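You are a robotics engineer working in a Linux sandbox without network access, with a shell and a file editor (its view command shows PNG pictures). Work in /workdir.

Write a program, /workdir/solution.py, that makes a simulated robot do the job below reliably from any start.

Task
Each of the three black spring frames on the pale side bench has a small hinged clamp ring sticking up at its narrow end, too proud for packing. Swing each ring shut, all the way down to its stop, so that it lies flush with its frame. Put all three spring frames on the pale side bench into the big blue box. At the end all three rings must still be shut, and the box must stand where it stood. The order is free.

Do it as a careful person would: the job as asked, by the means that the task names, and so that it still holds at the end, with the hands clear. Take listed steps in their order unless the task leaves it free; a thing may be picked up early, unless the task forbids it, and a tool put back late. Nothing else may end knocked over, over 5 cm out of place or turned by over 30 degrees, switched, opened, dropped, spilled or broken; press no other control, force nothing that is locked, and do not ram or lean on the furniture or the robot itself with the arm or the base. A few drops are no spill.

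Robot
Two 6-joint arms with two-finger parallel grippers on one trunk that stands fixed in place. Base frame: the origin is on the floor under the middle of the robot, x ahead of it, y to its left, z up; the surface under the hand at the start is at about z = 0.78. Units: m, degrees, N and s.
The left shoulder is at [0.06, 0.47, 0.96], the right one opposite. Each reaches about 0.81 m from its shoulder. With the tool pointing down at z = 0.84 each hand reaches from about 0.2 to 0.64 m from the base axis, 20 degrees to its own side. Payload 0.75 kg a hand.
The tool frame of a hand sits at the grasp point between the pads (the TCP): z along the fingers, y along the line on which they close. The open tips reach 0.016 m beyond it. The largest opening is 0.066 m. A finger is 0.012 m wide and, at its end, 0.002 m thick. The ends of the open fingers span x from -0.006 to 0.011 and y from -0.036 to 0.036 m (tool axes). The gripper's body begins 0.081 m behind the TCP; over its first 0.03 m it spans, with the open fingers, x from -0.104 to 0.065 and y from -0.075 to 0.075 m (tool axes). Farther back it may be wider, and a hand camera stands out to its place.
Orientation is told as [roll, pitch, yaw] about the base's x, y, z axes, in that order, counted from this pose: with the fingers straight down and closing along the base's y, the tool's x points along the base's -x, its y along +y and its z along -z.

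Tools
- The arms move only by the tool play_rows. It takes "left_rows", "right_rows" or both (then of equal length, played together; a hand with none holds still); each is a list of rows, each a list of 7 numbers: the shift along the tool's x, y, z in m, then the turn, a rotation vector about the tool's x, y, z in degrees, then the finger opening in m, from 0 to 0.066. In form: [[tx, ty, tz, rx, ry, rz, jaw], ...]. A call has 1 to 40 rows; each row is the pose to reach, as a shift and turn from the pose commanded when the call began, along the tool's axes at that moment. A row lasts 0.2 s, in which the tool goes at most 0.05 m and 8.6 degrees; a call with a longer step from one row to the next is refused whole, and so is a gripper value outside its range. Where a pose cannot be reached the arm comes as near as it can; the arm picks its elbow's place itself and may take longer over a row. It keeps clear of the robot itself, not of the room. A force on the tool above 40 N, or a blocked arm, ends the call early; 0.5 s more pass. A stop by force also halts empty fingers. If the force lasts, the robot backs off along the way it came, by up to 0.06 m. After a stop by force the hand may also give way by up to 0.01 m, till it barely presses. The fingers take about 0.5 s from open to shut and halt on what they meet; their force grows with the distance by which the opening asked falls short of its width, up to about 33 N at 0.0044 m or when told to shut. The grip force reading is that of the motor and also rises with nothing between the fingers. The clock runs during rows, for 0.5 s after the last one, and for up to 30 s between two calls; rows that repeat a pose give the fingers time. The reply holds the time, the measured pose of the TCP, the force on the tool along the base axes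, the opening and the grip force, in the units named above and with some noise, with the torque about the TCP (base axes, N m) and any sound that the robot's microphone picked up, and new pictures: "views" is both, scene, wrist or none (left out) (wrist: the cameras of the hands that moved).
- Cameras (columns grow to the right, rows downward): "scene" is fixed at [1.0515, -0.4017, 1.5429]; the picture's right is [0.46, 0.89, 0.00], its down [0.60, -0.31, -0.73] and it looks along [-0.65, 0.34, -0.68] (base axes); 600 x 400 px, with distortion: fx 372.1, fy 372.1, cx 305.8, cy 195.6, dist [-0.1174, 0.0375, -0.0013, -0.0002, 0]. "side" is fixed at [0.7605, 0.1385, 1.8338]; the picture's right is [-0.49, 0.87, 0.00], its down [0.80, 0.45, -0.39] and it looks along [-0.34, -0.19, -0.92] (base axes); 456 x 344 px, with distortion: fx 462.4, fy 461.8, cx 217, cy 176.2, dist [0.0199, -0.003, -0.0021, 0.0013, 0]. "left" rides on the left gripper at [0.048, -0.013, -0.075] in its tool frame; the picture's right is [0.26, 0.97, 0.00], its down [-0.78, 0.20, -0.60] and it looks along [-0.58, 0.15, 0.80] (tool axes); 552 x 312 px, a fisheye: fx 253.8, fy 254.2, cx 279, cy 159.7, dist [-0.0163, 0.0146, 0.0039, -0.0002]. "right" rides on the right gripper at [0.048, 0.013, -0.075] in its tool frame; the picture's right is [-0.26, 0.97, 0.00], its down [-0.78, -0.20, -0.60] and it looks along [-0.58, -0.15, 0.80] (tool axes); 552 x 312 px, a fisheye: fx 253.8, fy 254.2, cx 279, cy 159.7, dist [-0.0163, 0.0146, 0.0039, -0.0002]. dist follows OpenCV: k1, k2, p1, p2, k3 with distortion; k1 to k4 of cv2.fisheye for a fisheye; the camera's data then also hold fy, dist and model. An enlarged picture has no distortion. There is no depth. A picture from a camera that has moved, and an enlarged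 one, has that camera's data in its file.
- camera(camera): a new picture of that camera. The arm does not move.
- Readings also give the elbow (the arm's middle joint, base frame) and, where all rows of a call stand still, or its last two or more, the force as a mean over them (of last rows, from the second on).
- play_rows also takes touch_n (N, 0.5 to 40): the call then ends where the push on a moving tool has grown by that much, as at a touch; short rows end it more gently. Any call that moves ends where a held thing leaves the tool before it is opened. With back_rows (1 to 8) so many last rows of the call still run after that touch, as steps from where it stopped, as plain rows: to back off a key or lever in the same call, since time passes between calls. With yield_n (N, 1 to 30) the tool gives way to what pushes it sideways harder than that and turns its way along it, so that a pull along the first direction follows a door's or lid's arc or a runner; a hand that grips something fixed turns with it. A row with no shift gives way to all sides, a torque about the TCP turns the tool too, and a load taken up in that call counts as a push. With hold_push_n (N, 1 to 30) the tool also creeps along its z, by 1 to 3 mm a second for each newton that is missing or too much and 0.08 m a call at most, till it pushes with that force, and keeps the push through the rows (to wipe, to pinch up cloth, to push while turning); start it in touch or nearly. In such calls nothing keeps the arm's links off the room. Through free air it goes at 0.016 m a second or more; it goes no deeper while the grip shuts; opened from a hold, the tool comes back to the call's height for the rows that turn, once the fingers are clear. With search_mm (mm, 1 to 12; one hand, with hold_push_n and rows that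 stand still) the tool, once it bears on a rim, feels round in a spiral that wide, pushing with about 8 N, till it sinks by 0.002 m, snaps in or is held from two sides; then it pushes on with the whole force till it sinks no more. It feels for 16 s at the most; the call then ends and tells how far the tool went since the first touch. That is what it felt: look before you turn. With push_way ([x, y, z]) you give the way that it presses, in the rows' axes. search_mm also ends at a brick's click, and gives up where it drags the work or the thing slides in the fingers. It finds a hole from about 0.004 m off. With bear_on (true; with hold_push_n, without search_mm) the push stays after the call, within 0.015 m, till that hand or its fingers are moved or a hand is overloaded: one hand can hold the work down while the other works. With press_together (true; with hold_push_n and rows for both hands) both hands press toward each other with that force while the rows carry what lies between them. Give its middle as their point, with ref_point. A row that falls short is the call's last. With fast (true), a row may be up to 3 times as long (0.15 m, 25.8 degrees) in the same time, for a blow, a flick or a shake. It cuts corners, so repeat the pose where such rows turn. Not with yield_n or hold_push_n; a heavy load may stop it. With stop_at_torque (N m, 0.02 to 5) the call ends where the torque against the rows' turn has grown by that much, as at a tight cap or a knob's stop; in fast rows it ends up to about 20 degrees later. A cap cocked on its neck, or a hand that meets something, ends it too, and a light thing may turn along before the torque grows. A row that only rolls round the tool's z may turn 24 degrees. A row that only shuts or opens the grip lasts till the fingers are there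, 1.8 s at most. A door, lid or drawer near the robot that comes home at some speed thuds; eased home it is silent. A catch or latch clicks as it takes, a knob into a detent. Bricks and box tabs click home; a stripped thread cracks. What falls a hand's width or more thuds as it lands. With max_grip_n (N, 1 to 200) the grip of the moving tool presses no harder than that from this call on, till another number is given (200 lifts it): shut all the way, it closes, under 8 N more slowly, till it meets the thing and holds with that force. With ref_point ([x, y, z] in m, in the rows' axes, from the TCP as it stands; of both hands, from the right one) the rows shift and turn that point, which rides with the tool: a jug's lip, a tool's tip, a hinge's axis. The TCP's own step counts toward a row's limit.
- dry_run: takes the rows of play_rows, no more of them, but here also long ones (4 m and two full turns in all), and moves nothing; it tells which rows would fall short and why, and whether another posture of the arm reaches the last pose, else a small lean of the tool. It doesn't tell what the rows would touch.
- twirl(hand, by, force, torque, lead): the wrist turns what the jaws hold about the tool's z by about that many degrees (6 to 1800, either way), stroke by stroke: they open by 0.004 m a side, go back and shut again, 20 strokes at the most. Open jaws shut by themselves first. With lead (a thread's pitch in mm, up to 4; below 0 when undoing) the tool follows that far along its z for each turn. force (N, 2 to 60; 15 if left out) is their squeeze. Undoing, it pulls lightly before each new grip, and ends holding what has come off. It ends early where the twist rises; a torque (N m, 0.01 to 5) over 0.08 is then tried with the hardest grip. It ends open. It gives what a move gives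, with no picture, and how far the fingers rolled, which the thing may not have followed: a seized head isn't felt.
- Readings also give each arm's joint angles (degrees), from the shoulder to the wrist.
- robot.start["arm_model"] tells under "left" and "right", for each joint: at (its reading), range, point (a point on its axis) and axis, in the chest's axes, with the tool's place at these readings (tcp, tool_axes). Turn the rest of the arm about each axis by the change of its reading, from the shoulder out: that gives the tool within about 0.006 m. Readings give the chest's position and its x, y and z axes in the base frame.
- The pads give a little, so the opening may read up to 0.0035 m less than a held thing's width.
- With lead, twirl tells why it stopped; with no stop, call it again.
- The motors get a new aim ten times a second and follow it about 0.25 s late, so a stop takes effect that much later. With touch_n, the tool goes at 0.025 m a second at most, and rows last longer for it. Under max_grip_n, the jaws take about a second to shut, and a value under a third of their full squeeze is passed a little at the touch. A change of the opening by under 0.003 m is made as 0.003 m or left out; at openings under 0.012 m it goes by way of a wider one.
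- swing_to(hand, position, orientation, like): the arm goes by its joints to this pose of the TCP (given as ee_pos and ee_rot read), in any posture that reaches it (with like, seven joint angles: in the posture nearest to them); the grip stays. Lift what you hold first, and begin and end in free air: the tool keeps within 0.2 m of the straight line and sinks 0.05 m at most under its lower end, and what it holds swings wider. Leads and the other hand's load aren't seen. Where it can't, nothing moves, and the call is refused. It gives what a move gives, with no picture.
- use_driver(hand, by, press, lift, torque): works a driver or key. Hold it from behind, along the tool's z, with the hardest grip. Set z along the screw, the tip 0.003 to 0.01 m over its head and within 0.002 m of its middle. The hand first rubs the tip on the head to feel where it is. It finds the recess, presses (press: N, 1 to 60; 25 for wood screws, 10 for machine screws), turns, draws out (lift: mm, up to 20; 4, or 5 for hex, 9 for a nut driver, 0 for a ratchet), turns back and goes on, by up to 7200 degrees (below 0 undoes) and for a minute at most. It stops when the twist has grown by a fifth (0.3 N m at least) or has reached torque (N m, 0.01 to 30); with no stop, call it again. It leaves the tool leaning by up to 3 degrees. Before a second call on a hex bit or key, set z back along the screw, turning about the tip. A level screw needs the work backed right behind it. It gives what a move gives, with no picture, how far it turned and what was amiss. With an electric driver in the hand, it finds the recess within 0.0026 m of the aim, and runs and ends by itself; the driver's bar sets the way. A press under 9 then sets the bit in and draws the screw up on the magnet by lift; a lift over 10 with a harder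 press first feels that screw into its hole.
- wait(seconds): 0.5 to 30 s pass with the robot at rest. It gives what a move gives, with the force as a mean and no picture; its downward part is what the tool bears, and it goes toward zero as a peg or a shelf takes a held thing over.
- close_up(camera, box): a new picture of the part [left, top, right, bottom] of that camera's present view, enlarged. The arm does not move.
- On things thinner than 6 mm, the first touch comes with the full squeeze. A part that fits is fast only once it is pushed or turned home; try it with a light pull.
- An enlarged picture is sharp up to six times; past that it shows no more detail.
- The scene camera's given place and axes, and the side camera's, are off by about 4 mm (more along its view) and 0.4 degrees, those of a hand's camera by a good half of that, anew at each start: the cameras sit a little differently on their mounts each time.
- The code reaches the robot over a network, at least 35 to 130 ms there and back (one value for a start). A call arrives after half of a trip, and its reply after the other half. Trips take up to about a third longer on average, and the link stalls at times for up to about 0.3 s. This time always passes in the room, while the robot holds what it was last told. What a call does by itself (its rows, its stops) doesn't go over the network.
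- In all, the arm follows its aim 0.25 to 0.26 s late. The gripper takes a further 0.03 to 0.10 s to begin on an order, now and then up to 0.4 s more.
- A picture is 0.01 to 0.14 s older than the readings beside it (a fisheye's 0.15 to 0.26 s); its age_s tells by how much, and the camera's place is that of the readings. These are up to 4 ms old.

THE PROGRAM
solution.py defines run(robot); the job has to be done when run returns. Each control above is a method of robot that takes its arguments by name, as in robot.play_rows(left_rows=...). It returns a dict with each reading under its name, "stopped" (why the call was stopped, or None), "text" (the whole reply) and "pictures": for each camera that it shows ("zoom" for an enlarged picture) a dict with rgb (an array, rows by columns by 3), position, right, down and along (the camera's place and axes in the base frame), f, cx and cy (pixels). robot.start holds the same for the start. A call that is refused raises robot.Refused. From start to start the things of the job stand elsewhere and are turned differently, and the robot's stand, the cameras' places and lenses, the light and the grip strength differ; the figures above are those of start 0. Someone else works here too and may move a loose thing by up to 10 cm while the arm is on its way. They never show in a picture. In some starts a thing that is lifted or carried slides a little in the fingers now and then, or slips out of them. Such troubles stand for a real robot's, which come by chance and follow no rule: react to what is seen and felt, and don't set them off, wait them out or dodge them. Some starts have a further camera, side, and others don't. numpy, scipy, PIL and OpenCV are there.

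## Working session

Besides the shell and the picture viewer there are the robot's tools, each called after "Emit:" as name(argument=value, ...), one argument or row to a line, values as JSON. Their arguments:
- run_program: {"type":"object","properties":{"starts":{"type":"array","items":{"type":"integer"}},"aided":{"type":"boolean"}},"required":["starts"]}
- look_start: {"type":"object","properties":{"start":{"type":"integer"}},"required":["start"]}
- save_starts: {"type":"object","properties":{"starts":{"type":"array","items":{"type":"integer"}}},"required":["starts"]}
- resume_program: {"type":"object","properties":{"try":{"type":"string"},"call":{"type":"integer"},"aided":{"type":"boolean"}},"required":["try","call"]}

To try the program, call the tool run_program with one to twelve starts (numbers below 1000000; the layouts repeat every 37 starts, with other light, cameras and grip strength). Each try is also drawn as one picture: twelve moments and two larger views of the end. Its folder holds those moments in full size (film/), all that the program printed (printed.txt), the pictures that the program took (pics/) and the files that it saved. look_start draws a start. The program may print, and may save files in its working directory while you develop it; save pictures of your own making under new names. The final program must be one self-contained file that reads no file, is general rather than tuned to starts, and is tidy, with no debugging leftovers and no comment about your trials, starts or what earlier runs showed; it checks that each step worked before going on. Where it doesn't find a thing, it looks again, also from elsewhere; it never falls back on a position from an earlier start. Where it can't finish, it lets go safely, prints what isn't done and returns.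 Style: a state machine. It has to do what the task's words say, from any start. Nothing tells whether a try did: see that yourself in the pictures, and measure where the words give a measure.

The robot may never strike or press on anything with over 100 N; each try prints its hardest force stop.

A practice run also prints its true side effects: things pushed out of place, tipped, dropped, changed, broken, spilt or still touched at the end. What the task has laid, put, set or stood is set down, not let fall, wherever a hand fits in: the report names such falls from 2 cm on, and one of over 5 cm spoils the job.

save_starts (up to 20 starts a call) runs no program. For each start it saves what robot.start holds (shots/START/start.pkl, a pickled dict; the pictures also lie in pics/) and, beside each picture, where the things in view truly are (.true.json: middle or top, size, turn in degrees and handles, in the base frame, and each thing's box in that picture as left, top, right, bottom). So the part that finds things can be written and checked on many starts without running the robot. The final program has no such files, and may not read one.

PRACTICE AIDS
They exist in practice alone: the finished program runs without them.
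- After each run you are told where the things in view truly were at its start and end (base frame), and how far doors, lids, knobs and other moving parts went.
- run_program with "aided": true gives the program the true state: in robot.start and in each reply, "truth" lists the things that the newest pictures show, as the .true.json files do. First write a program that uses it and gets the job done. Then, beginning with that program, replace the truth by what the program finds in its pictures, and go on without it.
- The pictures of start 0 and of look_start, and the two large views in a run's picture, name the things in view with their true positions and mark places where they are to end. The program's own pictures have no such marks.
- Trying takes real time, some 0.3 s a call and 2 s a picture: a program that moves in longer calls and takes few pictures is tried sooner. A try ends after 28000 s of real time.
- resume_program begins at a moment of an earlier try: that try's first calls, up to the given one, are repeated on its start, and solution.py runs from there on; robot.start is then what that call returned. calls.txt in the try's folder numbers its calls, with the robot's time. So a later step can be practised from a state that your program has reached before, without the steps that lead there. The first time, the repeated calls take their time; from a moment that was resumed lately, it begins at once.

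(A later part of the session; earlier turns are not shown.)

View /workdir/runs/018_start3/film.png

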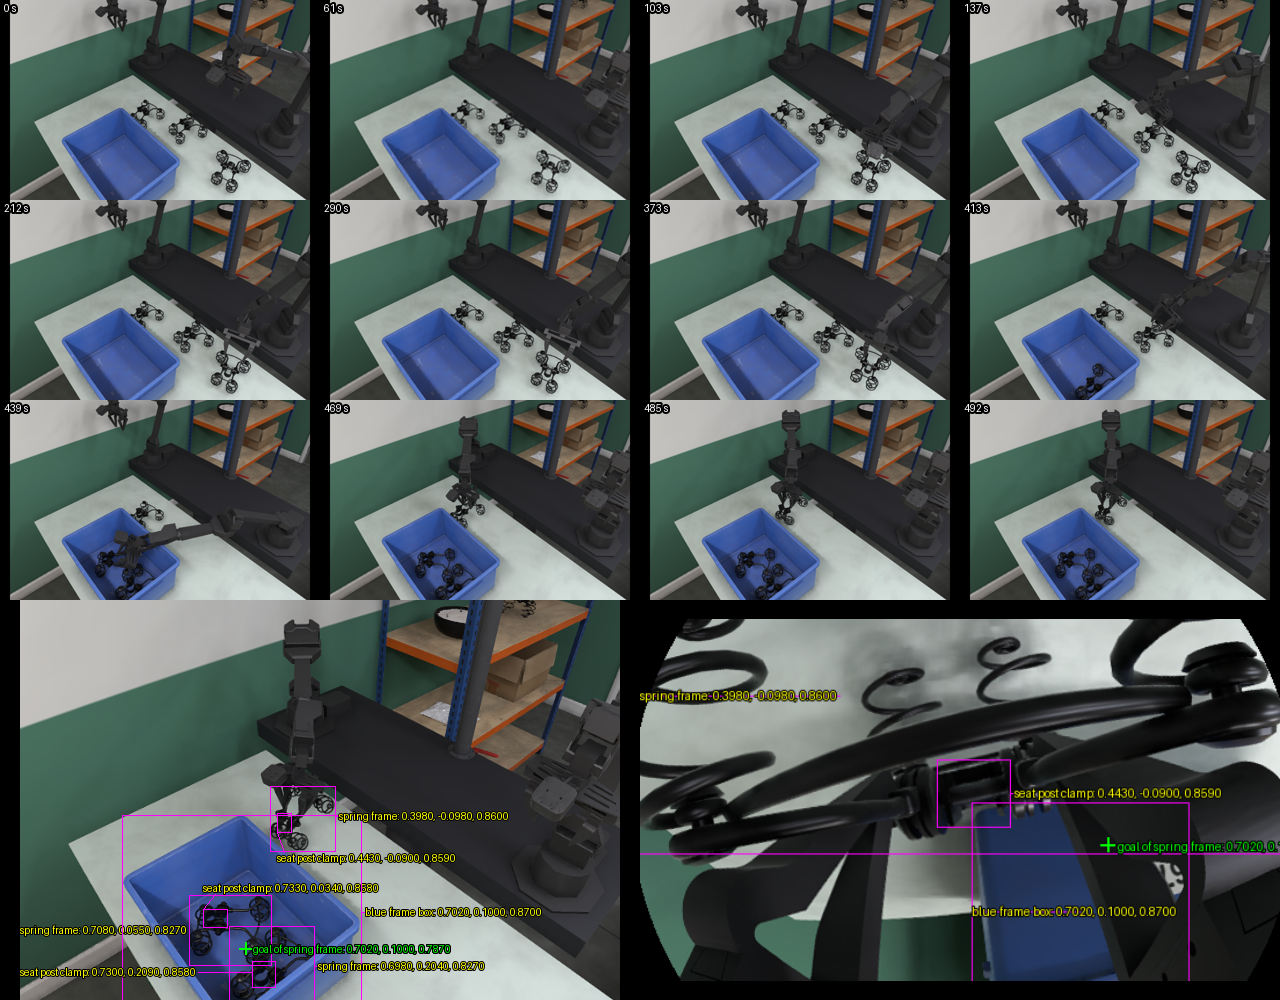

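```bash
cd /workdir && wc -l src/*.py && cat src/0_debug.py src/a_geom.py src/b_vision.py
```

```text
   10 src/0_debug.py
  162 src/a_geom.py
  273 src/b_vision.py
   85 src/c_box.py
   65 src/d_arm.py
   96 src/d_survey.py
  144 src/e_control.py
  198 src/f_room.py
  133 src/g_plan.py
  382 src/h_job.py
 1548 total
import numpy as np
np.set_printoptions(precision=2, suppress=True, linewidth=220)
def note(*a): print(*[f'{x:.1f}' if isinstance(x,float) else x for x in a],file=open('log.txt','a'))
def desc(g): return f"({g.xy[0]*1000:.1f} {g.xy[1]*1000:.1f} {g.place[2,3]*1000:.1f}) yaw {yaw_of(g.place):.1f} tilt {tilt_of(g.place):.1f} ring {g.ring:.1f} sup {g.support:.2f} vis {g.visible:.2f}"
def compare(P):
    r=P.robot.camera(camera='scene') if P.robot.start.get('truth') else {}
    for t in r.get('truth') or []:
        if t['centre'][1]<0.58:
            if t['name']=='seat post clamp': note('     T ring',t['centre'],t['now'])
            elif 'frame' in t['name']: note('     T',t['name'][-5:],t['centre'],t['yaw'],t['tilt'])
import itertools
from dataclasses import dataclass, field
from functools import cached_property

import cv2
import numpy as np
from scipy.interpolate import PchipInterpolator
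from scipy.linalg import block_diag
from scipy.ndimage import map_coordinates
from scipy.spatial import ConvexHull, cKDTree
from scipy.spatial.transform import Rotation

MM = 0.001
BENCH_Z = 0.78
TOOL_DOWN = np.diag([-1.0, 1.0, -1.0])


# ---------------------------------------------------------------- poses

def pose(position=(0, 0, 0), rotation=np.eye(3)):
    """A 4 x 4 pose, or an array of them."""
    matrix = np.zeros((*np.broadcast_shapes(np.shape(position)[:-1], rotation.shape[:-2]), 4, 4))
    matrix[..., :3, :3], matrix[..., :3, 3], matrix[..., 3, 3] = rotation, position, 1
    return matrix


def about(axis, radians):
    """The rotation about axis 0, 1 or 2 for one angle or an array of them."""
    i, j = (axis + 1) % 3, (axis + 2) % 3
    matrix = np.zeros((*np.shape(radians), 3, 3))
    matrix[..., axis, axis] = 1
    matrix[..., i, i] = matrix[..., j, j] = np.cos(radians)
    matrix[..., j, i], matrix[..., i, j] = np.sin(radians), -np.sin(radians)
    return matrix


def turn(axes, degrees):
    return Rotation.from_euler(axes, degrees, degrees=True).as_matrix()


def upright(x, y, yaw, z=BENCH_Z):
    return pose(np.stack(np.broadcast_arrays(x, y, z), axis=-1), about(2, np.radians(yaw)))


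def inverse(matrix):
    return np.linalg.inv(matrix)


def apply(matrix, points):
    """Points carried by one pose, or by each of an array of poses."""
    origin = matrix[:3, 3] if matrix.ndim == 2 else matrix[..., None, :3, 3]
    return np.asarray(points) @ np.swapaxes(matrix[..., :3, :3], -1, -2) + origin


def raised(matrix, height):
    return pose((0, 0, height)) @ matrix


def rotation_vector(rotation):
    return Rotation.from_matrix(rotation).as_rotvec(degrees=True)


def from_vector(degrees):
    return Rotation.from_rotvec(degrees, degrees=True).as_matrix()


def yaw_of(matrix):
    return np.degrees(np.arctan2(matrix[..., 1, 0] - matrix[..., 0, 1], matrix[..., 0, 0] + matrix[..., 1, 1]))


def tilt_of(matrix):
    return np.degrees(np.arccos(np.clip(matrix[..., 2, 2], -1, 1)))


def wrap(degrees):
    return (degrees + 180) % 360 - 180


def gap(a, b):
    """Distance and angle between two poses."""
    return (np.linalg.norm(a[:3, 3] - b[:3, 3]),
            np.linalg.norm(rotation_vector(a[:3, :3].T @ b[:3, :3])))


def blend(a, b, share):
    change = rotation_vector(a[:3, :3].T @ b[:3, :3])
    return pose(a[:3, 3] + share * (b[:3, 3] - a[:3, 3]), a[:3, :3] @ from_vector(share * change))


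def polyline(corners, spacing):
    corners = np.asarray(corners, float)
    return np.vstack([np.linspace(a, b, int(np.linalg.norm(b - a) / spacing) + 2)
                      for a, b in zip(corners, corners[1:])])


# ---------------------------------------------------------------- the spring frame
# Its own axes: x along the hinge, y toward the narrow end, z up from its feet.
# The shape is a union of small spheres, rows of (x, y, z, radius).

PIVOT = np.array([0.0, 14.0, 74.0]) * MM
RING_UP = 85.0
SPRINGS = np.array([[33.1, 59.3], [-33.1, 59.3], [55.1, -59.1], [-55.1, -59.1]]) * MM
SPRING_PHASES = (141, 316, 90, 267)
COIL_TURNS = (0, 0.5, 0.75, 1, 1.25, 1.5, 2, 2.5, 3, 3.25, 3.5, 3.75, 4, 4.5)
COIL_RADII = (5.9, 5.9, 8.0, 13.5, 17.7, 19.6, 21.1, 21.4, 20.9, 19.4, 15.6, 8.9, 5.9, 5.7)
COIL_HEIGHTS = (1.0, 1.0, 1.0, 2.8, 6.0, 11.0, 22.6, 34.9, 46.6, 51.8, 55.4, 57.1, 56.5, 55.6)
RAIL = np.array([[47.0, -62.0, 64.1], [23.6, -38.7, 67.7], [22.6, -13.8, 70.8],
                 [22.8, 32.5, 70.4], [25.8, 58.2, 61.6]])


def spheres(centres, radius):
    return np.c_[centres, np.full(len(centres), radius)] * MM


def circle(radius, start=0, end=360, spacing=1.5):
    angles = np.radians(np.arange(start, end, np.degrees(spacing / radius)))
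    return radius * np.c_[np.cos(angles), np.sin(angles)]


def body_shape():
    parts = []
    turns = np.linspace(0, COIL_TURNS[-1], 300)
    radii = PchipInterpolator(COIL_TURNS, COIL_RADII)(turns)
    heights = PchipInterpolator(COIL_TURNS, COIL_HEIGHTS)(turns)
    for (x, y), phase in zip(SPRINGS / MM, SPRING_PHASES):
        angles = 2 * np.pi * turns + np.radians(phase)
        parts.append(spheres(np.c_[x + radii * np.cos(angles), y + radii * np.sin(angles), heights], 2))
        for radius, z in ((8.0, 64.1), (4.0, 65.5), (4.5, 60.0)):
            cap = circle(radius) + (x, y)
            parts.append(spheres(np.c_[cap, np.full(len(cap), z)], 2))
    across = np.linspace(-1, 1, 70)
    parts.append(spheres(np.c_[47 * across, 10.9 * across ** 2 - 66, np.full(70, 59.6)], 2))
    parts.append(spheres(polyline([(-29, 64.2, 60.6), (29, 64.2, 60.6)], 1.5), 2))
    parts.append(spheres(polyline([(-38, 14, 74), (38, 14, 74)], 2), 4))
    for side in (-1, 1):
        parts.append(spheres(polyline(RAIL * (side, 1, 1), 1.5), 2.8))
        for x in (21.5, 23.9):
            parts.append(spheres(polyline([(side * x, -5, 70.7), (side * x, 29, 70.5)], 2), 4))
        for x, radius in ((14.5, 11.8), (17.5, 11.8), (20.5, 11.8), (23.5, 11.8), (26.5, 11.8),
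                          (28.5, 9.5), (31, 5.3), (33.5, 5.3), (36, 5.3), (39.2, 1.9)):
            disc = circle(radius, spacing=2) + PIVOT[1:] / MM
            parts.append(spheres(np.c_[np.full(len(disc), side * x), disc], 2))
    return np.vstack(parts)


def ring_shape():
    """The shut ring, counted from the pivot."""
    band = circle(13.9, -55, 235, 1.2) + (0, 21.6)
    lugs = polyline([(9.3, -8), (9.3, 10)], 1.5)
    outline = np.vstack([band, lugs, lugs * (-1, 1)])
    return np.vstack([spheres(np.c_[outline, np.full(len(outline), z)], 1)
                      for z in np.linspace(-9.3, 9.3, 13)])


BODY, RING = body_shape(), ring_shape()
RADII = np.r_[BODY[:, 3], RING[:, 3]]
RADIUS_GROUPS = [np.flatnonzero(RADII == radius) for radius in np.unique(RADII)]


def frame_points(ring_angle):
    return np.vstack([BODY[:, :3], RING[:, :3] @ turn("x", ring_angle).T + PIVOT])


# ---------------------------------------------------------------- pictures

class View:
    """One picture with its camera."""

    def __init__(self, picture):
        self.rgb = np.asarray(picture["rgb"])
        self.size = np.array(self.rgb.shape[1::-1])
        self.pose = pose(picture["position"], np.c_[picture["right"], picture["down"], picture["along"]])
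        self.focal = np.array([picture["f"], picture.get("fy", picture["f"])])
        self.centre = np.array([picture["cx"], picture["cy"]])
        self.fisheye = picture.get("model") == "fisheye"
        self.dist = picture.get("dist", np.zeros(5))

    def project(self, points):
        """Pixels of these points, and the pixels per metre at each."""
        local = (np.atleast_2d(points) - self.pose[:3, 3]) @ self.pose[:3, :3]
        distance = np.linalg.norm(local, axis=1)
        if self.fisheye:
            off_axis = np.hypot(local[:, 0], local[:, 1]) + 1e-12
            angle = np.arctan2(off_axis, local[:, 2])
            bent = angle * np.polyval([*self.dist[3::-1], 1], np.minimum(angle, 1.6) ** 2)
            flat = local[:, :2] * (bent / off_axis)[:, None]
            scale = self.focal[0] / distance
        else:
            depth = np.maximum(local[:, 2], 1e-3)
            x, y = local[:, 0] / depth, local[:, 1] / depth
            k1, k2, p1, p2, k3 = self.dist
            r2 = np.minimum(x * x + y * y, 2.0)
            gain = 1 + r2 * (k1 + r2 * (k2 + r2 * k3))
            flat = np.c_[x * gain + 2 * p1 * x * y + p2 * (r2 + 2 * x * x),
                         y * gain + p1 * (r2 + 2 * y * y) + 2 * p2 * x * y]
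            scale = self.focal[0] * np.sqrt(distance / depth) / depth
        return flat * self.focal + self.centre, scale

    def shows(self, pixels, border=0):
        return np.all((pixels >= border) & (pixels <= self.size - 1 - border), axis=1)

    def sample(self, image, pixels, outside=0.0):
        values = np.full(len(pixels), outside, np.float32)
        seen = self.shows(pixels)
        columns, rows = np.round(pixels[seen]).astype(int).T
        values[seen] = image[rows, columns]
        return values

    @cached_property
    def brightness(self):
        return cv2.GaussianBlur(self.rgb.max(axis=2).astype(np.float32), (0, 0), 0.6)

    def darkness(self, width):
        """How much darker than its surroundings each thin thing is (0 to 1), and where that tells."""
        width = int(np.clip(width, 7, 121)) | 1
        kernel = cv2.getStructuringElement(cv2.MORPH_ELLIPSE, (width, width))
        ground = cv2.morphologyEx(self.brightness, cv2.MORPH_CLOSE, kernel)
        lit = ground > 0.45 * np.percentile(ground, 85)
        return np.clip((1 - self.brightness / (ground + 1)) / 0.6, 0, 1) * lit, lit

    @cached_property
    def edges(self):
        """Sub-pixel outline points of dark things, with normals toward the bright side."""
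        window = np.ones((7, 7), np.uint8)
        high, low = cv2.dilate(self.brightness, window), cv2.erode(self.brightness, window)
        level = self.brightness - (high + low) / 2
        strong = (low < 0.6 * high) & (high - low > 0.2 * np.percentile(self.brightness, 85))
        return crossings(level, strong, self.brightness)

    @cached_property
    def blueness(self):
        """Excess of blue over green with the colour cast taken out, and that as a share of both."""
        _, green, blue = cv2.split(cv2.GaussianBlur(self.rgb.astype(np.float32), (0, 0), 0.8))
        pale = green >= np.percentile(green, 90)
        green *= np.clip(np.median(blue[pale] / (green[pale] + 1)), 0.8, 1.12)
        return blue - green, (blue - green) / (blue + green + 16)

    @cached_property
    def blue_edges(self):
        """Sub-pixel outline points of blue things, with normals toward the blue side."""
        excess, share = self.blueness
        window = np.ones((7, 7), np.uint8)
        level = excess - (cv2.dilate(excess, window) + cv2.erode(excess, window)) / 2
        return crossings(level, (cv2.dilate(share, window) > 0.11) & (cv2.erode(share, window) < 0.06), excess)


def crossings(level, allowed, image):
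    """Where level changes sign, and the direction in which image rises there."""
    slope = np.dstack([cv2.Sobel(image, cv2.CV_32F, 1, 0), cv2.Sobel(image, cv2.CV_32F, 0, 1)])
    points, normals = [], []
    for step, here, there in (((0, 1), level[:-1, :-1], level[1:, :-1]),
                              ((1, 0), level[:-1, :-1], level[:-1, 1:])):
        rows, columns = np.nonzero((here * there < 0) & allowed[:-1, :-1])
        share = here[rows, columns] / (here[rows, columns] - there[rows, columns])
        points.append(np.c_[columns, rows] + share[:, None] * step)
        normals.append(slope[rows, columns] + slope[rows + step[1], columns + step[0]])
    normals = np.vstack(normals)
    return np.vstack(points), normals / (np.linalg.norm(normals, axis=1, keepdims=True) + 1e-9)


MIDDLE = np.array([0, 0, 0.05])


def nudged(place, change):
    """A thing's pose shifted by change[:3] and turned by change[3:6] about its middle."""
    centre = apply(place, MIDDLE)
    rotation = from_vector(change[3:6])
    return pose(centre + change[:3] - rotation @ centre, rotation) @ place


def change_between(a, b):
    return np.r_[apply(b, MIDDLE) - apply(a, MIDDLE), rotation_vector(b[:3, :3] @ a[:3, :3].T)]


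def fitting_step(slopes, error, gate, change, freedom):
    """A robust Gauss-Newton step, and the covariance that the picture leaves of the pose."""
    weighted = slopes / (1 + (2 * error / gate) ** 2)
    firmness = weighted @ slopes.T
    step = np.linalg.solve(firmness / gate ** 2 + np.diag(freedom ** -2.0),
                           weighted @ error / gate ** 2 + change / freedom ** 2)
    vague = np.diag(np.repeat([0.3, 60], 3) ** -2.0)
    return step, np.linalg.inv(firmness[:6, :6] * min(1, 100 / (len(error) + 1)) + vague)


# ---------------------------------------------------------------- finding frames

FREE_FIT = np.array([0.03, 0.03, 0.03, 6, 6, 10, 20])
STANDING_FIT = np.array([0.03, 0.03, 0.002, 0.3, 0.3, 10, 20])
PROBES = BODY[np.unique(np.round(BODY[:, :3] / 0.008), axis=0, return_index=True)[1], :3]


@dataclass
class Sighting:
    place: np.ndarray
    ring: float
    support: float = 0.0    # share of the visible outline that lies on an edge of the picture
    visible: float = 0.0    # share of the outline that can be seen at all
    spread: np.ndarray = None

    @property
    def xy(self):
        return apply(self.place, PIVOT * (0, 0, 1))[:2]

    @property
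    def sure(self):
        return self.support > 0.75 and self.visible > 0.3


def search_frames(view, low, high, count, floor=BENCH_Z):
    """The likeliest poses of standing frames whose middles lie between two corners."""
    pitch, rim, layer = 0.003, 36, 0.008
    xs, ys = (np.arange(a - rim * pitch, b + rim * pitch, pitch) for a, b in zip(low, high))
    grid = np.stack(np.meshgrid(xs, ys, indexing="ij"), axis=-1).reshape(-1, 2)
    nearest = np.clip(view.pose[:2, 3], low, high)
    dark, _ = view.darkness(0.04 * view.project([*nearest, floor + 0.07])[1][0])
    layers = []
    for z in np.arange(0, 0.092, layer):
        pixels, _ = view.project(np.c_[grid, np.full(len(grid), floor + z)])
        plan = view.sample(dark, pixels).reshape(len(xs), len(ys))
        layers.append(cv2.GaussianBlur(plan, (0, 0), 0.9) - 0.9 * cv2.GaussianBlur(plan, (0, 0), 6))
    shape = np.array([len(xs), len(ys)]) - 2 * rim
    best, best_yaw = np.full(shape, -1.0, np.float32), np.zeros(shape)
    for yaw in range(0, 360, 5):
        cells = np.round(PROBES @ turn("z", yaw).T / (pitch, pitch, layer)).astype(int) + (rim, rim, 0)
        score = np.zeros(shape, np.float32)
        for i, j, k in cells:
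            score += layers[k][i:i + shape[0], j:j + shape[1]]
        best_yaw[score > best] = yaw
        best = np.maximum(best, score)
    found = []
    for _ in range(count):
        i, j = np.unravel_index(np.argmax(best), shape)
        if best[i, j] < 0.04 * len(PROBES):
            break
        found.append(upright(xs[i + rim], ys[j + rim], best_yaw[i, j], floor))
        best[max(i - 8, 0):i + 9, max(j - 8, 0):j + 9] = -1
    return found


def nearest_spheres(pixels, radii, points):
    """For each point its distance from the frame's outline and the sphere that forms it there."""
    distance, index = np.full(len(points), np.inf), np.zeros(len(points), int)
    for group in RADIUS_GROUPS:
        reach, member = cKDTree(pixels[group]).query(points)
        reach -= radii[group[member]]
        closer = reach < distance
        distance[closer], index[closer] = reach[closer], group[member[closer]]
    return distance, index


def silhouette(view, place, ring, part=slice(None)):
    pixels, scale = view.project(apply(place, frame_points(ring)[part]))
    mask = np.zeros(view.rgb.shape[:2], np.uint8)
    seen = view.shows(pixels, -20)
    for (u, v), radius in zip(np.round(pixels[seen] * 16), (scale * RADII[part])[seen] * 16):
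        cv2.circle(mask, (int(u), int(v)), int(radius), 1, -1, cv2.LINE_8, 4)
    return mask


def fit_frame(view, place, ring, freedom=FREE_FIT, gates=(8, 8, 6, 6, 5, 4, 4, 3, 3, 2, 2, 1.5, 1.5, 1.2)):
    """Moves the model till its outline lies on the picture's edges."""
    def model(change, index=slice(None)):
        local = frame_points(ring + change[6])[index]
        pixels, scale = view.project(apply(nudged(place, change), local))
        return pixels, scale * RADII[index]

    change, steps = np.zeros(7), np.diag([1e-4] * 3 + [0.05] * 4)
    pixels, _ = model(change)
    per_mm = view.project(apply(place, MIDDLE))[1][0] * MM
    points, normals = view.edges
    near = cKDTree(pixels[::5]).query(points)[0] < 20 * per_mm
    thin = max(1, near.sum() // 2000)
    points, normals = points[near][::thin], normals[near][::thin]
    if len(points) < 60:
        return Sighting(place, ring)
    for gate in gates:
        gate = max(gate * per_mm, 1.2)
        pixels, radii = model(change)
        error, index = nearest_spheres(pixels, radii, points)
        outward = points - pixels[index]
        facing = np.sum(outward * normals, axis=1) > 0.5 * np.linalg.norm(outward, axis=1)
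        used = facing & (np.abs(error) < gate)
        error, index, targets = error[used], index[used], points[used]
        slopes = []
        for step in steps:
            pixels, radii = model(change + step, index)
            slopes.append((np.linalg.norm(targets - pixels, axis=1) - radii - error) / step.sum())
        step, spread = fitting_step(np.array(slopes), error, gate, change, freedom)
        change -= 1.3 * step
    place, ring = nudged(place, change), ring + change[6]
    return Sighting(place, ring, *judge(view, place, ring), spread)


def judge(view, place, ring):
    mask = silhouette(view, place, ring).astype(np.float32)
    soft = cv2.GaussianBlur(mask, (0, 0), 0.7)
    outline, inward = crossings(soft - 0.5, np.ones(mask.shape, bool), soft)
    pixels, scale = view.project(apply(place, PROBES))
    _, lit = view.darkness(0.04 * scale.mean())
    clear = view.sample(cv2.erode(lit.astype(np.uint8), np.ones((5, 5))), outline) > 0
    points, normals = view.edges
    if clear.sum() < 60 or not len(points):
        return 0.0, 0.0
    distance, index = cKDTree(points).query(outline[clear])
    met = (distance < max(1.3, 0.8 * MM * scale.mean())) & (np.sum(normals[index] * inward[clear], axis=1) < -0.5)
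    return met.mean(), clear.mean() * view.shows(pixels).mean()


def ring_angle(view, place):
    """The ring's angle that best explains the dark pixels round the hinge."""
    dark, lit = view.darkness(0.05 * view.project(apply(place, PIVOT))[1][0])
    evidence = (dark - 0.5) * lit * (1 - silhouette(view, place, 0, slice(len(BODY))))
    angles = np.arange(-4, 105, 6.0)
    scores = [np.sum(evidence * silhouette(view, place, angle, slice(len(BODY), None))) for angle in angles]
    return angles[np.argmax(scores)]


def sight_frame(view, guess, ring, freedom=FREE_FIT):
    """Pose and ring angle of a frame that is within a centimetre or so of the guess."""
    rough = fit_frame(view, guess, ring, freedom)
    if rough.support < 0.4:
        return rough
    return fit_frame(view, rough.place, ring_angle(view, rough.place), freedom, (3, 2, 2, 1.5, 1.5, 1.2, 1, 1))


def sight_frames(view, low, high, count, freedom=FREE_FIT, floor=BENCH_Z):
    """All frames that this picture shows between two corners, the surest first."""
    found = []
    for guess in search_frames(view, low, high, 3 * count + 1, floor):
        if len(found) < count and all(np.linalg.norm(guess[:2, 3] - other.xy) > 0.08 for other in found):
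            sighting = sight_frame(view, guess, RING_UP, freedom)
            if sighting.sure:
                found.append(sighting)
    return found
```

```bash
cd /workdir && cat src/c_box.py src/d_arm.py src/d_survey.py
```

```text
# ---------------------------------------------------------------- finding the box
# Its own axes: x along the long sides, z up from the bench.

BOX_OUTER, BOX_INNER, BOX_BASE = np.array([[0.2, 0.15], [0.185, 0.135], [0.184, 0.134]])
BOX_FLOOR, BOX_LIP, BOX_RIM = 0.007, 0.168, 0.18
CORNERS = np.array([[1, 1], [-1, 1], [-1, -1], [1, -1], [1, 1]])


def box_loop(half, z, corner=0.0):
    """Points along the four level edges at this height, and the direction of the edge at each."""
    points, ways = [], []
    for a, b in zip(CORNERS * half, CORNERS[1:] * half):
        way = (b - a) / np.linalg.norm(b - a)
        points.append(polyline([a + corner * way, b - corner * way], 0.004))
        ways.append(np.tile(way, (len(points[-1]), 1)))
    points, ways = np.vstack(points), np.vstack(ways)
    return np.c_[points, np.full(len(points), z)], np.c_[ways, np.zeros(len(ways))]


BOX_LOOPS = ((BOX_OUTER, BOX_RIM), (BOX_OUTER, BOX_LIP), (BOX_BASE, 0.0))
BOX_EDGES, BOX_WAYS = map(np.vstack, zip(*(box_loop(half, z, 0.025) for half, z in BOX_LOOPS)))


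def search_box(view):
    """The pose in which the box's rim and base cover the most blue."""
    pitch, rim = 0.006, 44
    xs, ys = np.arange(0.15, 1.15, pitch), np.arange(-0.75, 0.75, pitch)
    grid = np.stack(np.meshgrid(xs, ys, indexing="ij"), axis=-1).reshape(-1, 2)
    blue = np.clip(view.blueness[1] / 0.06 - 1, -1, 1)
    best, found = 0.3, None
    plans = [view.sample(blue, view.project(np.c_[grid, np.full(len(grid), BENCH_Z + z)])[0])
             .reshape(len(xs), len(ys)) for z in (BOX_RIM, 0)]
    for yaw in range(0, 180, 3):
        score = 0
        for plan, half in zip(plans, (BOX_OUTER, BOX_BASE)):
            cells = np.round(box_loop(half - pitch, 0)[0] @ turn("z", yaw).T / pitch).astype(int) + rim
            kernel = np.zeros((2 * rim + 1, 2 * rim + 1), np.float32)
            kernel[cells[:, 0], cells[:, 1]] = 1
            score += cv2.filter2D(plan, -1, kernel / kernel.sum() / 2, borderType=cv2.BORDER_CONSTANT)
        if score.max() > best:
            i, j = np.unravel_index(np.argmax(score), score.shape)
            best, found = score.max(), upright(xs[i], ys[j], yaw)
    return found


def box_outline(view, place):
    """Those of the box's edge points that lie on its outline in this picture, with inward normals."""
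    mask = np.zeros(view.rgb.shape[:2], np.uint8)
    for half, z in (*BOX_LOOPS, *((BOX_BASE, z) for z in np.arange(0.004, BOX_LIP, 0.008))):
        pixels, _ = view.project(apply(place, box_loop(half, z)[0]))
        cv2.fillPoly(mask, [np.round(pixels * 16).astype(np.int32)], 1, cv2.LINE_8, 4)
    pixels, _ = view.project(apply(place, BOX_EDGES))
    along = view.project(apply(place, BOX_EDGES + MM * BOX_WAYS))[0] - pixels
    normals = along[:, ::-1] * (1, -1) / np.linalg.norm(along, axis=1, keepdims=True)
    side = view.sample(mask, pixels + 1.6 * normals) - view.sample(mask, pixels - 1.6 * normals)
    kept = (side != 0) & view.shows(pixels, 4)
    return BOX_EDGES[kept], (normals * side[:, None])[kept]


def sight_box(view, place, freedom=FREE_FIT[:6], gates=(25, 20, 15, 10, 7, 5, 3, 2, 2)):
    """Moves the box's model till its outline lies on the picture's blue edges."""
    points, normals = view.blue_edges
    if len(points) < 100:
        return Sighting(place, 0)
    tree = cKDTree(np.c_[points, 25 * normals])
    change, steps = np.zeros(6), np.diag([1e-4] * 3 + [0.05] * 3)
    for gate in gates:
        model, inward = box_outline(view, nudged(place, change))
        if len(model) < 30:
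            return Sighting(place, 0)
        pixels, scale = view.project(apply(nudged(place, change), model))
        gate = max(gate * MM * scale.mean(), 1.2)
        index = tree.query(np.c_[pixels, 25 * inward])[1]
        used = (np.linalg.norm(pixels - points[index], axis=1) < gate + 1) & \
               (np.sum(inward * normals[index], axis=1) > 0.9)
        error = np.sum((pixels - points[index]) * inward, axis=1)
        slopes = np.array([np.sum((view.project(apply(nudged(place, change + step), model))[0] - pixels) * inward,
                                  axis=1) / step.sum() for step in steps])
        step, spread = fitting_step(slopes[:, used], error[used], gate, change, freedom)
        change -= step
    bare = view.sample(view.blueness[1], pixels + 4 * inward) > 0.06
    hidden = ~bare & (view.sample(view.brightness, pixels + 4 * inward) < 0.45 * np.percentile(view.brightness, 90))
    return Sighting(nudged(place, change), 0, used.sum() / max((~hidden).sum(), 1), (~hidden).sum() / 350, 4 * spread)

# ---------------------------------------------------------------- the arms

OPEN = 0.066
ELBOW_OFFSET = 11.23
JOINT_HIGH = np.array([120, 66, 165, 150, 121, 168])
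JOINT_LOW = np.array([-120, -60, 46, -150, 14, -168])
STRETCHED_LOW = np.array([-120, -60, 23, -150, 14, -168])    # only to reach into the box


def slack(joints, low=JOINT_LOW):
    """How many degrees the joints keep from their limits."""
    return np.minimum(joints - low, JOINT_HIGH - joints).min(axis=-1)


class Linkage:
    """Kinematics of one arm. Joints: swing, shoulder, elbow, forearm roll, wrist bend, wrist roll.
    Each truly stands at its reading plus its offset."""

    def __init__(self, model, chest, offsets=np.zeros(6)):
        self.offsets = offsets
        shoulder, elbow, wrist = (np.array(model["point"][k]) for k in (1, 3, 5))
        self.shoulder = shoulder + chest
        self.upper = np.linalg.norm(elbow - shoulder)
        self.fore = np.linalg.norm(wrist - elbow)
        self.hand = np.linalg.norm(model["tcp"] - wrist)

    def solve(self, tools):
        """The joints for one tool pose or an array of them; out of reach, the elbow is beyond its limit."""
        axes = tools[..., :3, :3]
        x, y, z = np.moveaxis(tools[..., :3, 3] - self.hand * axes[..., 2] - self.shoulder, -1, 0)
        bend = (x * x + y * y + z * z - self.upper ** 2 - self.fore ** 2) / (2 * self.upper * self.fore)
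        bend = np.maximum(np.arccos(np.clip(bend, -1, 1)), np.radians(STRETCHED_LOW[2] - ELBOW_OFFSET - 4))
        lean = np.arctan2(np.hypot(x, y), z) - np.arctan2(self.fore * np.sin(bend),
                                                          self.upper + self.fore * np.cos(bend))
        swing = np.arctan2(y, x)
        wrist = np.swapaxes(about(2, swing) @ about(1, lean + bend), -1, -2) @ axes
        joints = np.degrees(np.stack([swing, lean, bend, np.arctan2(wrist[..., 1, 2], wrist[..., 0, 2]),
                                      np.arccos(np.clip(wrist[..., 2, 2], -1, 1)),
                                      np.arctan2(wrist[..., 2, 1], -wrist[..., 2, 0])], axis=-1))
        return joints + (0, -ELBOW_OFFSET, ELBOW_OFFSET, 0, 0, 0) - self.offsets

    def chain(self, joints):
        """Poses of forearm and wrist, both at the wrist's axis, and of the tool."""
        swing, shoulder, elbow, roll, bend, spin = np.moveaxis(np.radians(joints + self.offsets), -1, 0)
        upper = about(2, swing) @ about(1, shoulder + np.radians(ELBOW_OFFSET))
        fore = about(2, swing) @ about(1, shoulder + elbow) @ about(2, roll)
        wrist = fore @ about(1, bend)
        centre = self.shoulder + self.upper * upper[..., 2] + self.fore * fore[..., 2]
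        return (pose(centre, fore), pose(centre, wrist),
                pose(centre + self.hand * wrist[..., 2], wrist @ about(2, spin)))

    def tool(self, joints):
        return self.chain(joints)[2]

    def with_shoulder(self, joints, shoulder, point):
        """Nearly the same posture at another shoulder angle, with a point in the tool's axes kept in place."""
        marks = point + np.vstack([np.zeros(3), 0.01 * np.eye(3), -0.01 * np.eye(3)])
        wanted, steps = apply(self.tool(joints), marks), np.delete(np.eye(6), 1, axis=0)
        joints = np.r_[joints[0], shoulder, joints[2:]]
        for _ in range(3):
            misses = apply(self.tool(np.vstack([joints, joints + 0.1 * steps])), marks) - wanted
            slopes = (misses[1:] - misses[0]).reshape(5, -1) / 0.1
            joints -= np.linalg.lstsq(slopes.T, misses[0].ravel(), rcond=None)[0] @ steps
        return joints


# ---------------------------------------------------------------- where things truly are

ARM_ERRORS = np.r_[1, 0.8, 0.8, 3, 2, 5, np.full(3, 2.5 * MM), np.full(3, 0.2)]
SIGHT_ERRORS = np.repeat([0.5 * MM, 0.25], 3)
ROUGH, LOST = np.array([0.01, 0.01, 3]), np.array([0.1, 0.1, 60])


class Survey:
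    """A Kalman filter over each arm's errors (joint offsets, camera mount) and each thing's x, y, yaw."""

    def __init__(self):
        self.state, self.spread = np.zeros(0), np.zeros((0, 0))

    def enter(self, errors):
        index = len(self.state) + np.arange(len(errors))
        self.state = np.r_[self.state, np.zeros(len(errors))]
        self.spread = np.pad(self.spread, (0, len(errors)))
        self.loosen(index, errors)
        return index

    def loosen(self, index, errors):
        self.spread[index, index] += errors ** 2

    def weigh(self, index, misfit, noise):
        """Takes in a misfit, a function of these states, unless it is too unlikely."""
        start, prior = self.state[index], self.spread[np.ix_(index, index)]
        steps, guess = np.diag(np.sqrt(np.diag(prior)) / 100), start
        for _ in range(3):
            error = misfit(guess)
            slopes = np.array([(misfit(guess + step) - error) / step.sum() for step in steps]).T
            error -= slopes @ (guess - start)
            weight = np.linalg.inv(slopes @ prior @ slopes.T + noise)
            gain = self.spread[:, index] @ slopes.T @ weight
            guess = start - gain[index] @ error
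        self.surprise = error @ weight @ error
        if self.surprise > 30:
            return False
        self.state -= gain @ error
        self.spread -= gain @ slopes @ self.spread[index]
        self.spread = (self.spread + self.spread.T) / 2
        return True


class Thing:
    """Something that stands upright at a known height."""

    def __init__(self, survey, place, errors):
        self.survey, self.index, self.z = survey, survey.enter(errors), BENCH_Z
        survey.state[self.index] = *place[:2, 3], yaw_of(place)

    @property
    def place(self):
        return upright(*self.survey.state[self.index], self.z)

    def moved_to(self, place):
        self.survey.loosen(self.index, LOST)
        self.survey.state[self.index], self.z = (*place[:2, 3], yaw_of(place)), place[2, 3]

    def seen(self, view, sighting):
        """Takes in a sighting by a hand's camera; tells whether it fits a standing thing."""
        def misfit(state):
            expected = view.pose @ inverse(view.camera_for(state[:-3])) @ upright(*state[-3:], self.z)
            return change_between(expected, sighting.place)

        distance = gap(view.pose, sighting.place)[0]
        noise = sighting.spread + np.diag(SIGHT_ERRORS ** 2) * max(1, distance / 0.25) ** 2
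        index = np.r_[view.index, self.index]
        if self.survey.weigh(index, misfit, noise):
            return True
        self.survey.loosen(self.index, LOST)
        return self.survey.weigh(index, misfit, noise)


class Frame(Thing):
    def __init__(self, survey, place):
        super().__init__(survey, place, LOST)
        self.ring, self.shut, self.boxed, self.bare = RING_UP, False, False, False


class HandView(View):
    """A picture of a hand's camera, placed as the survey has it."""

    def __init__(self, picture, arm):
        super().__init__(picture)
        self.index, self.linkage, self.joints = arm.index, arm.as_read, arm.joints
        self.mount = inverse(self.linkage.tool(self.joints)) @ self.pose
        self.survey = arm.survey
        self.refresh()

    def camera_for(self, errors):
        return self.linkage.tool(self.joints + errors[:6]) @ pose(errors[6:9], from_vector(errors[9:])) @ self.mount

    def refresh(self):
        self.pose = self.camera_for(self.survey.state[self.index])
```

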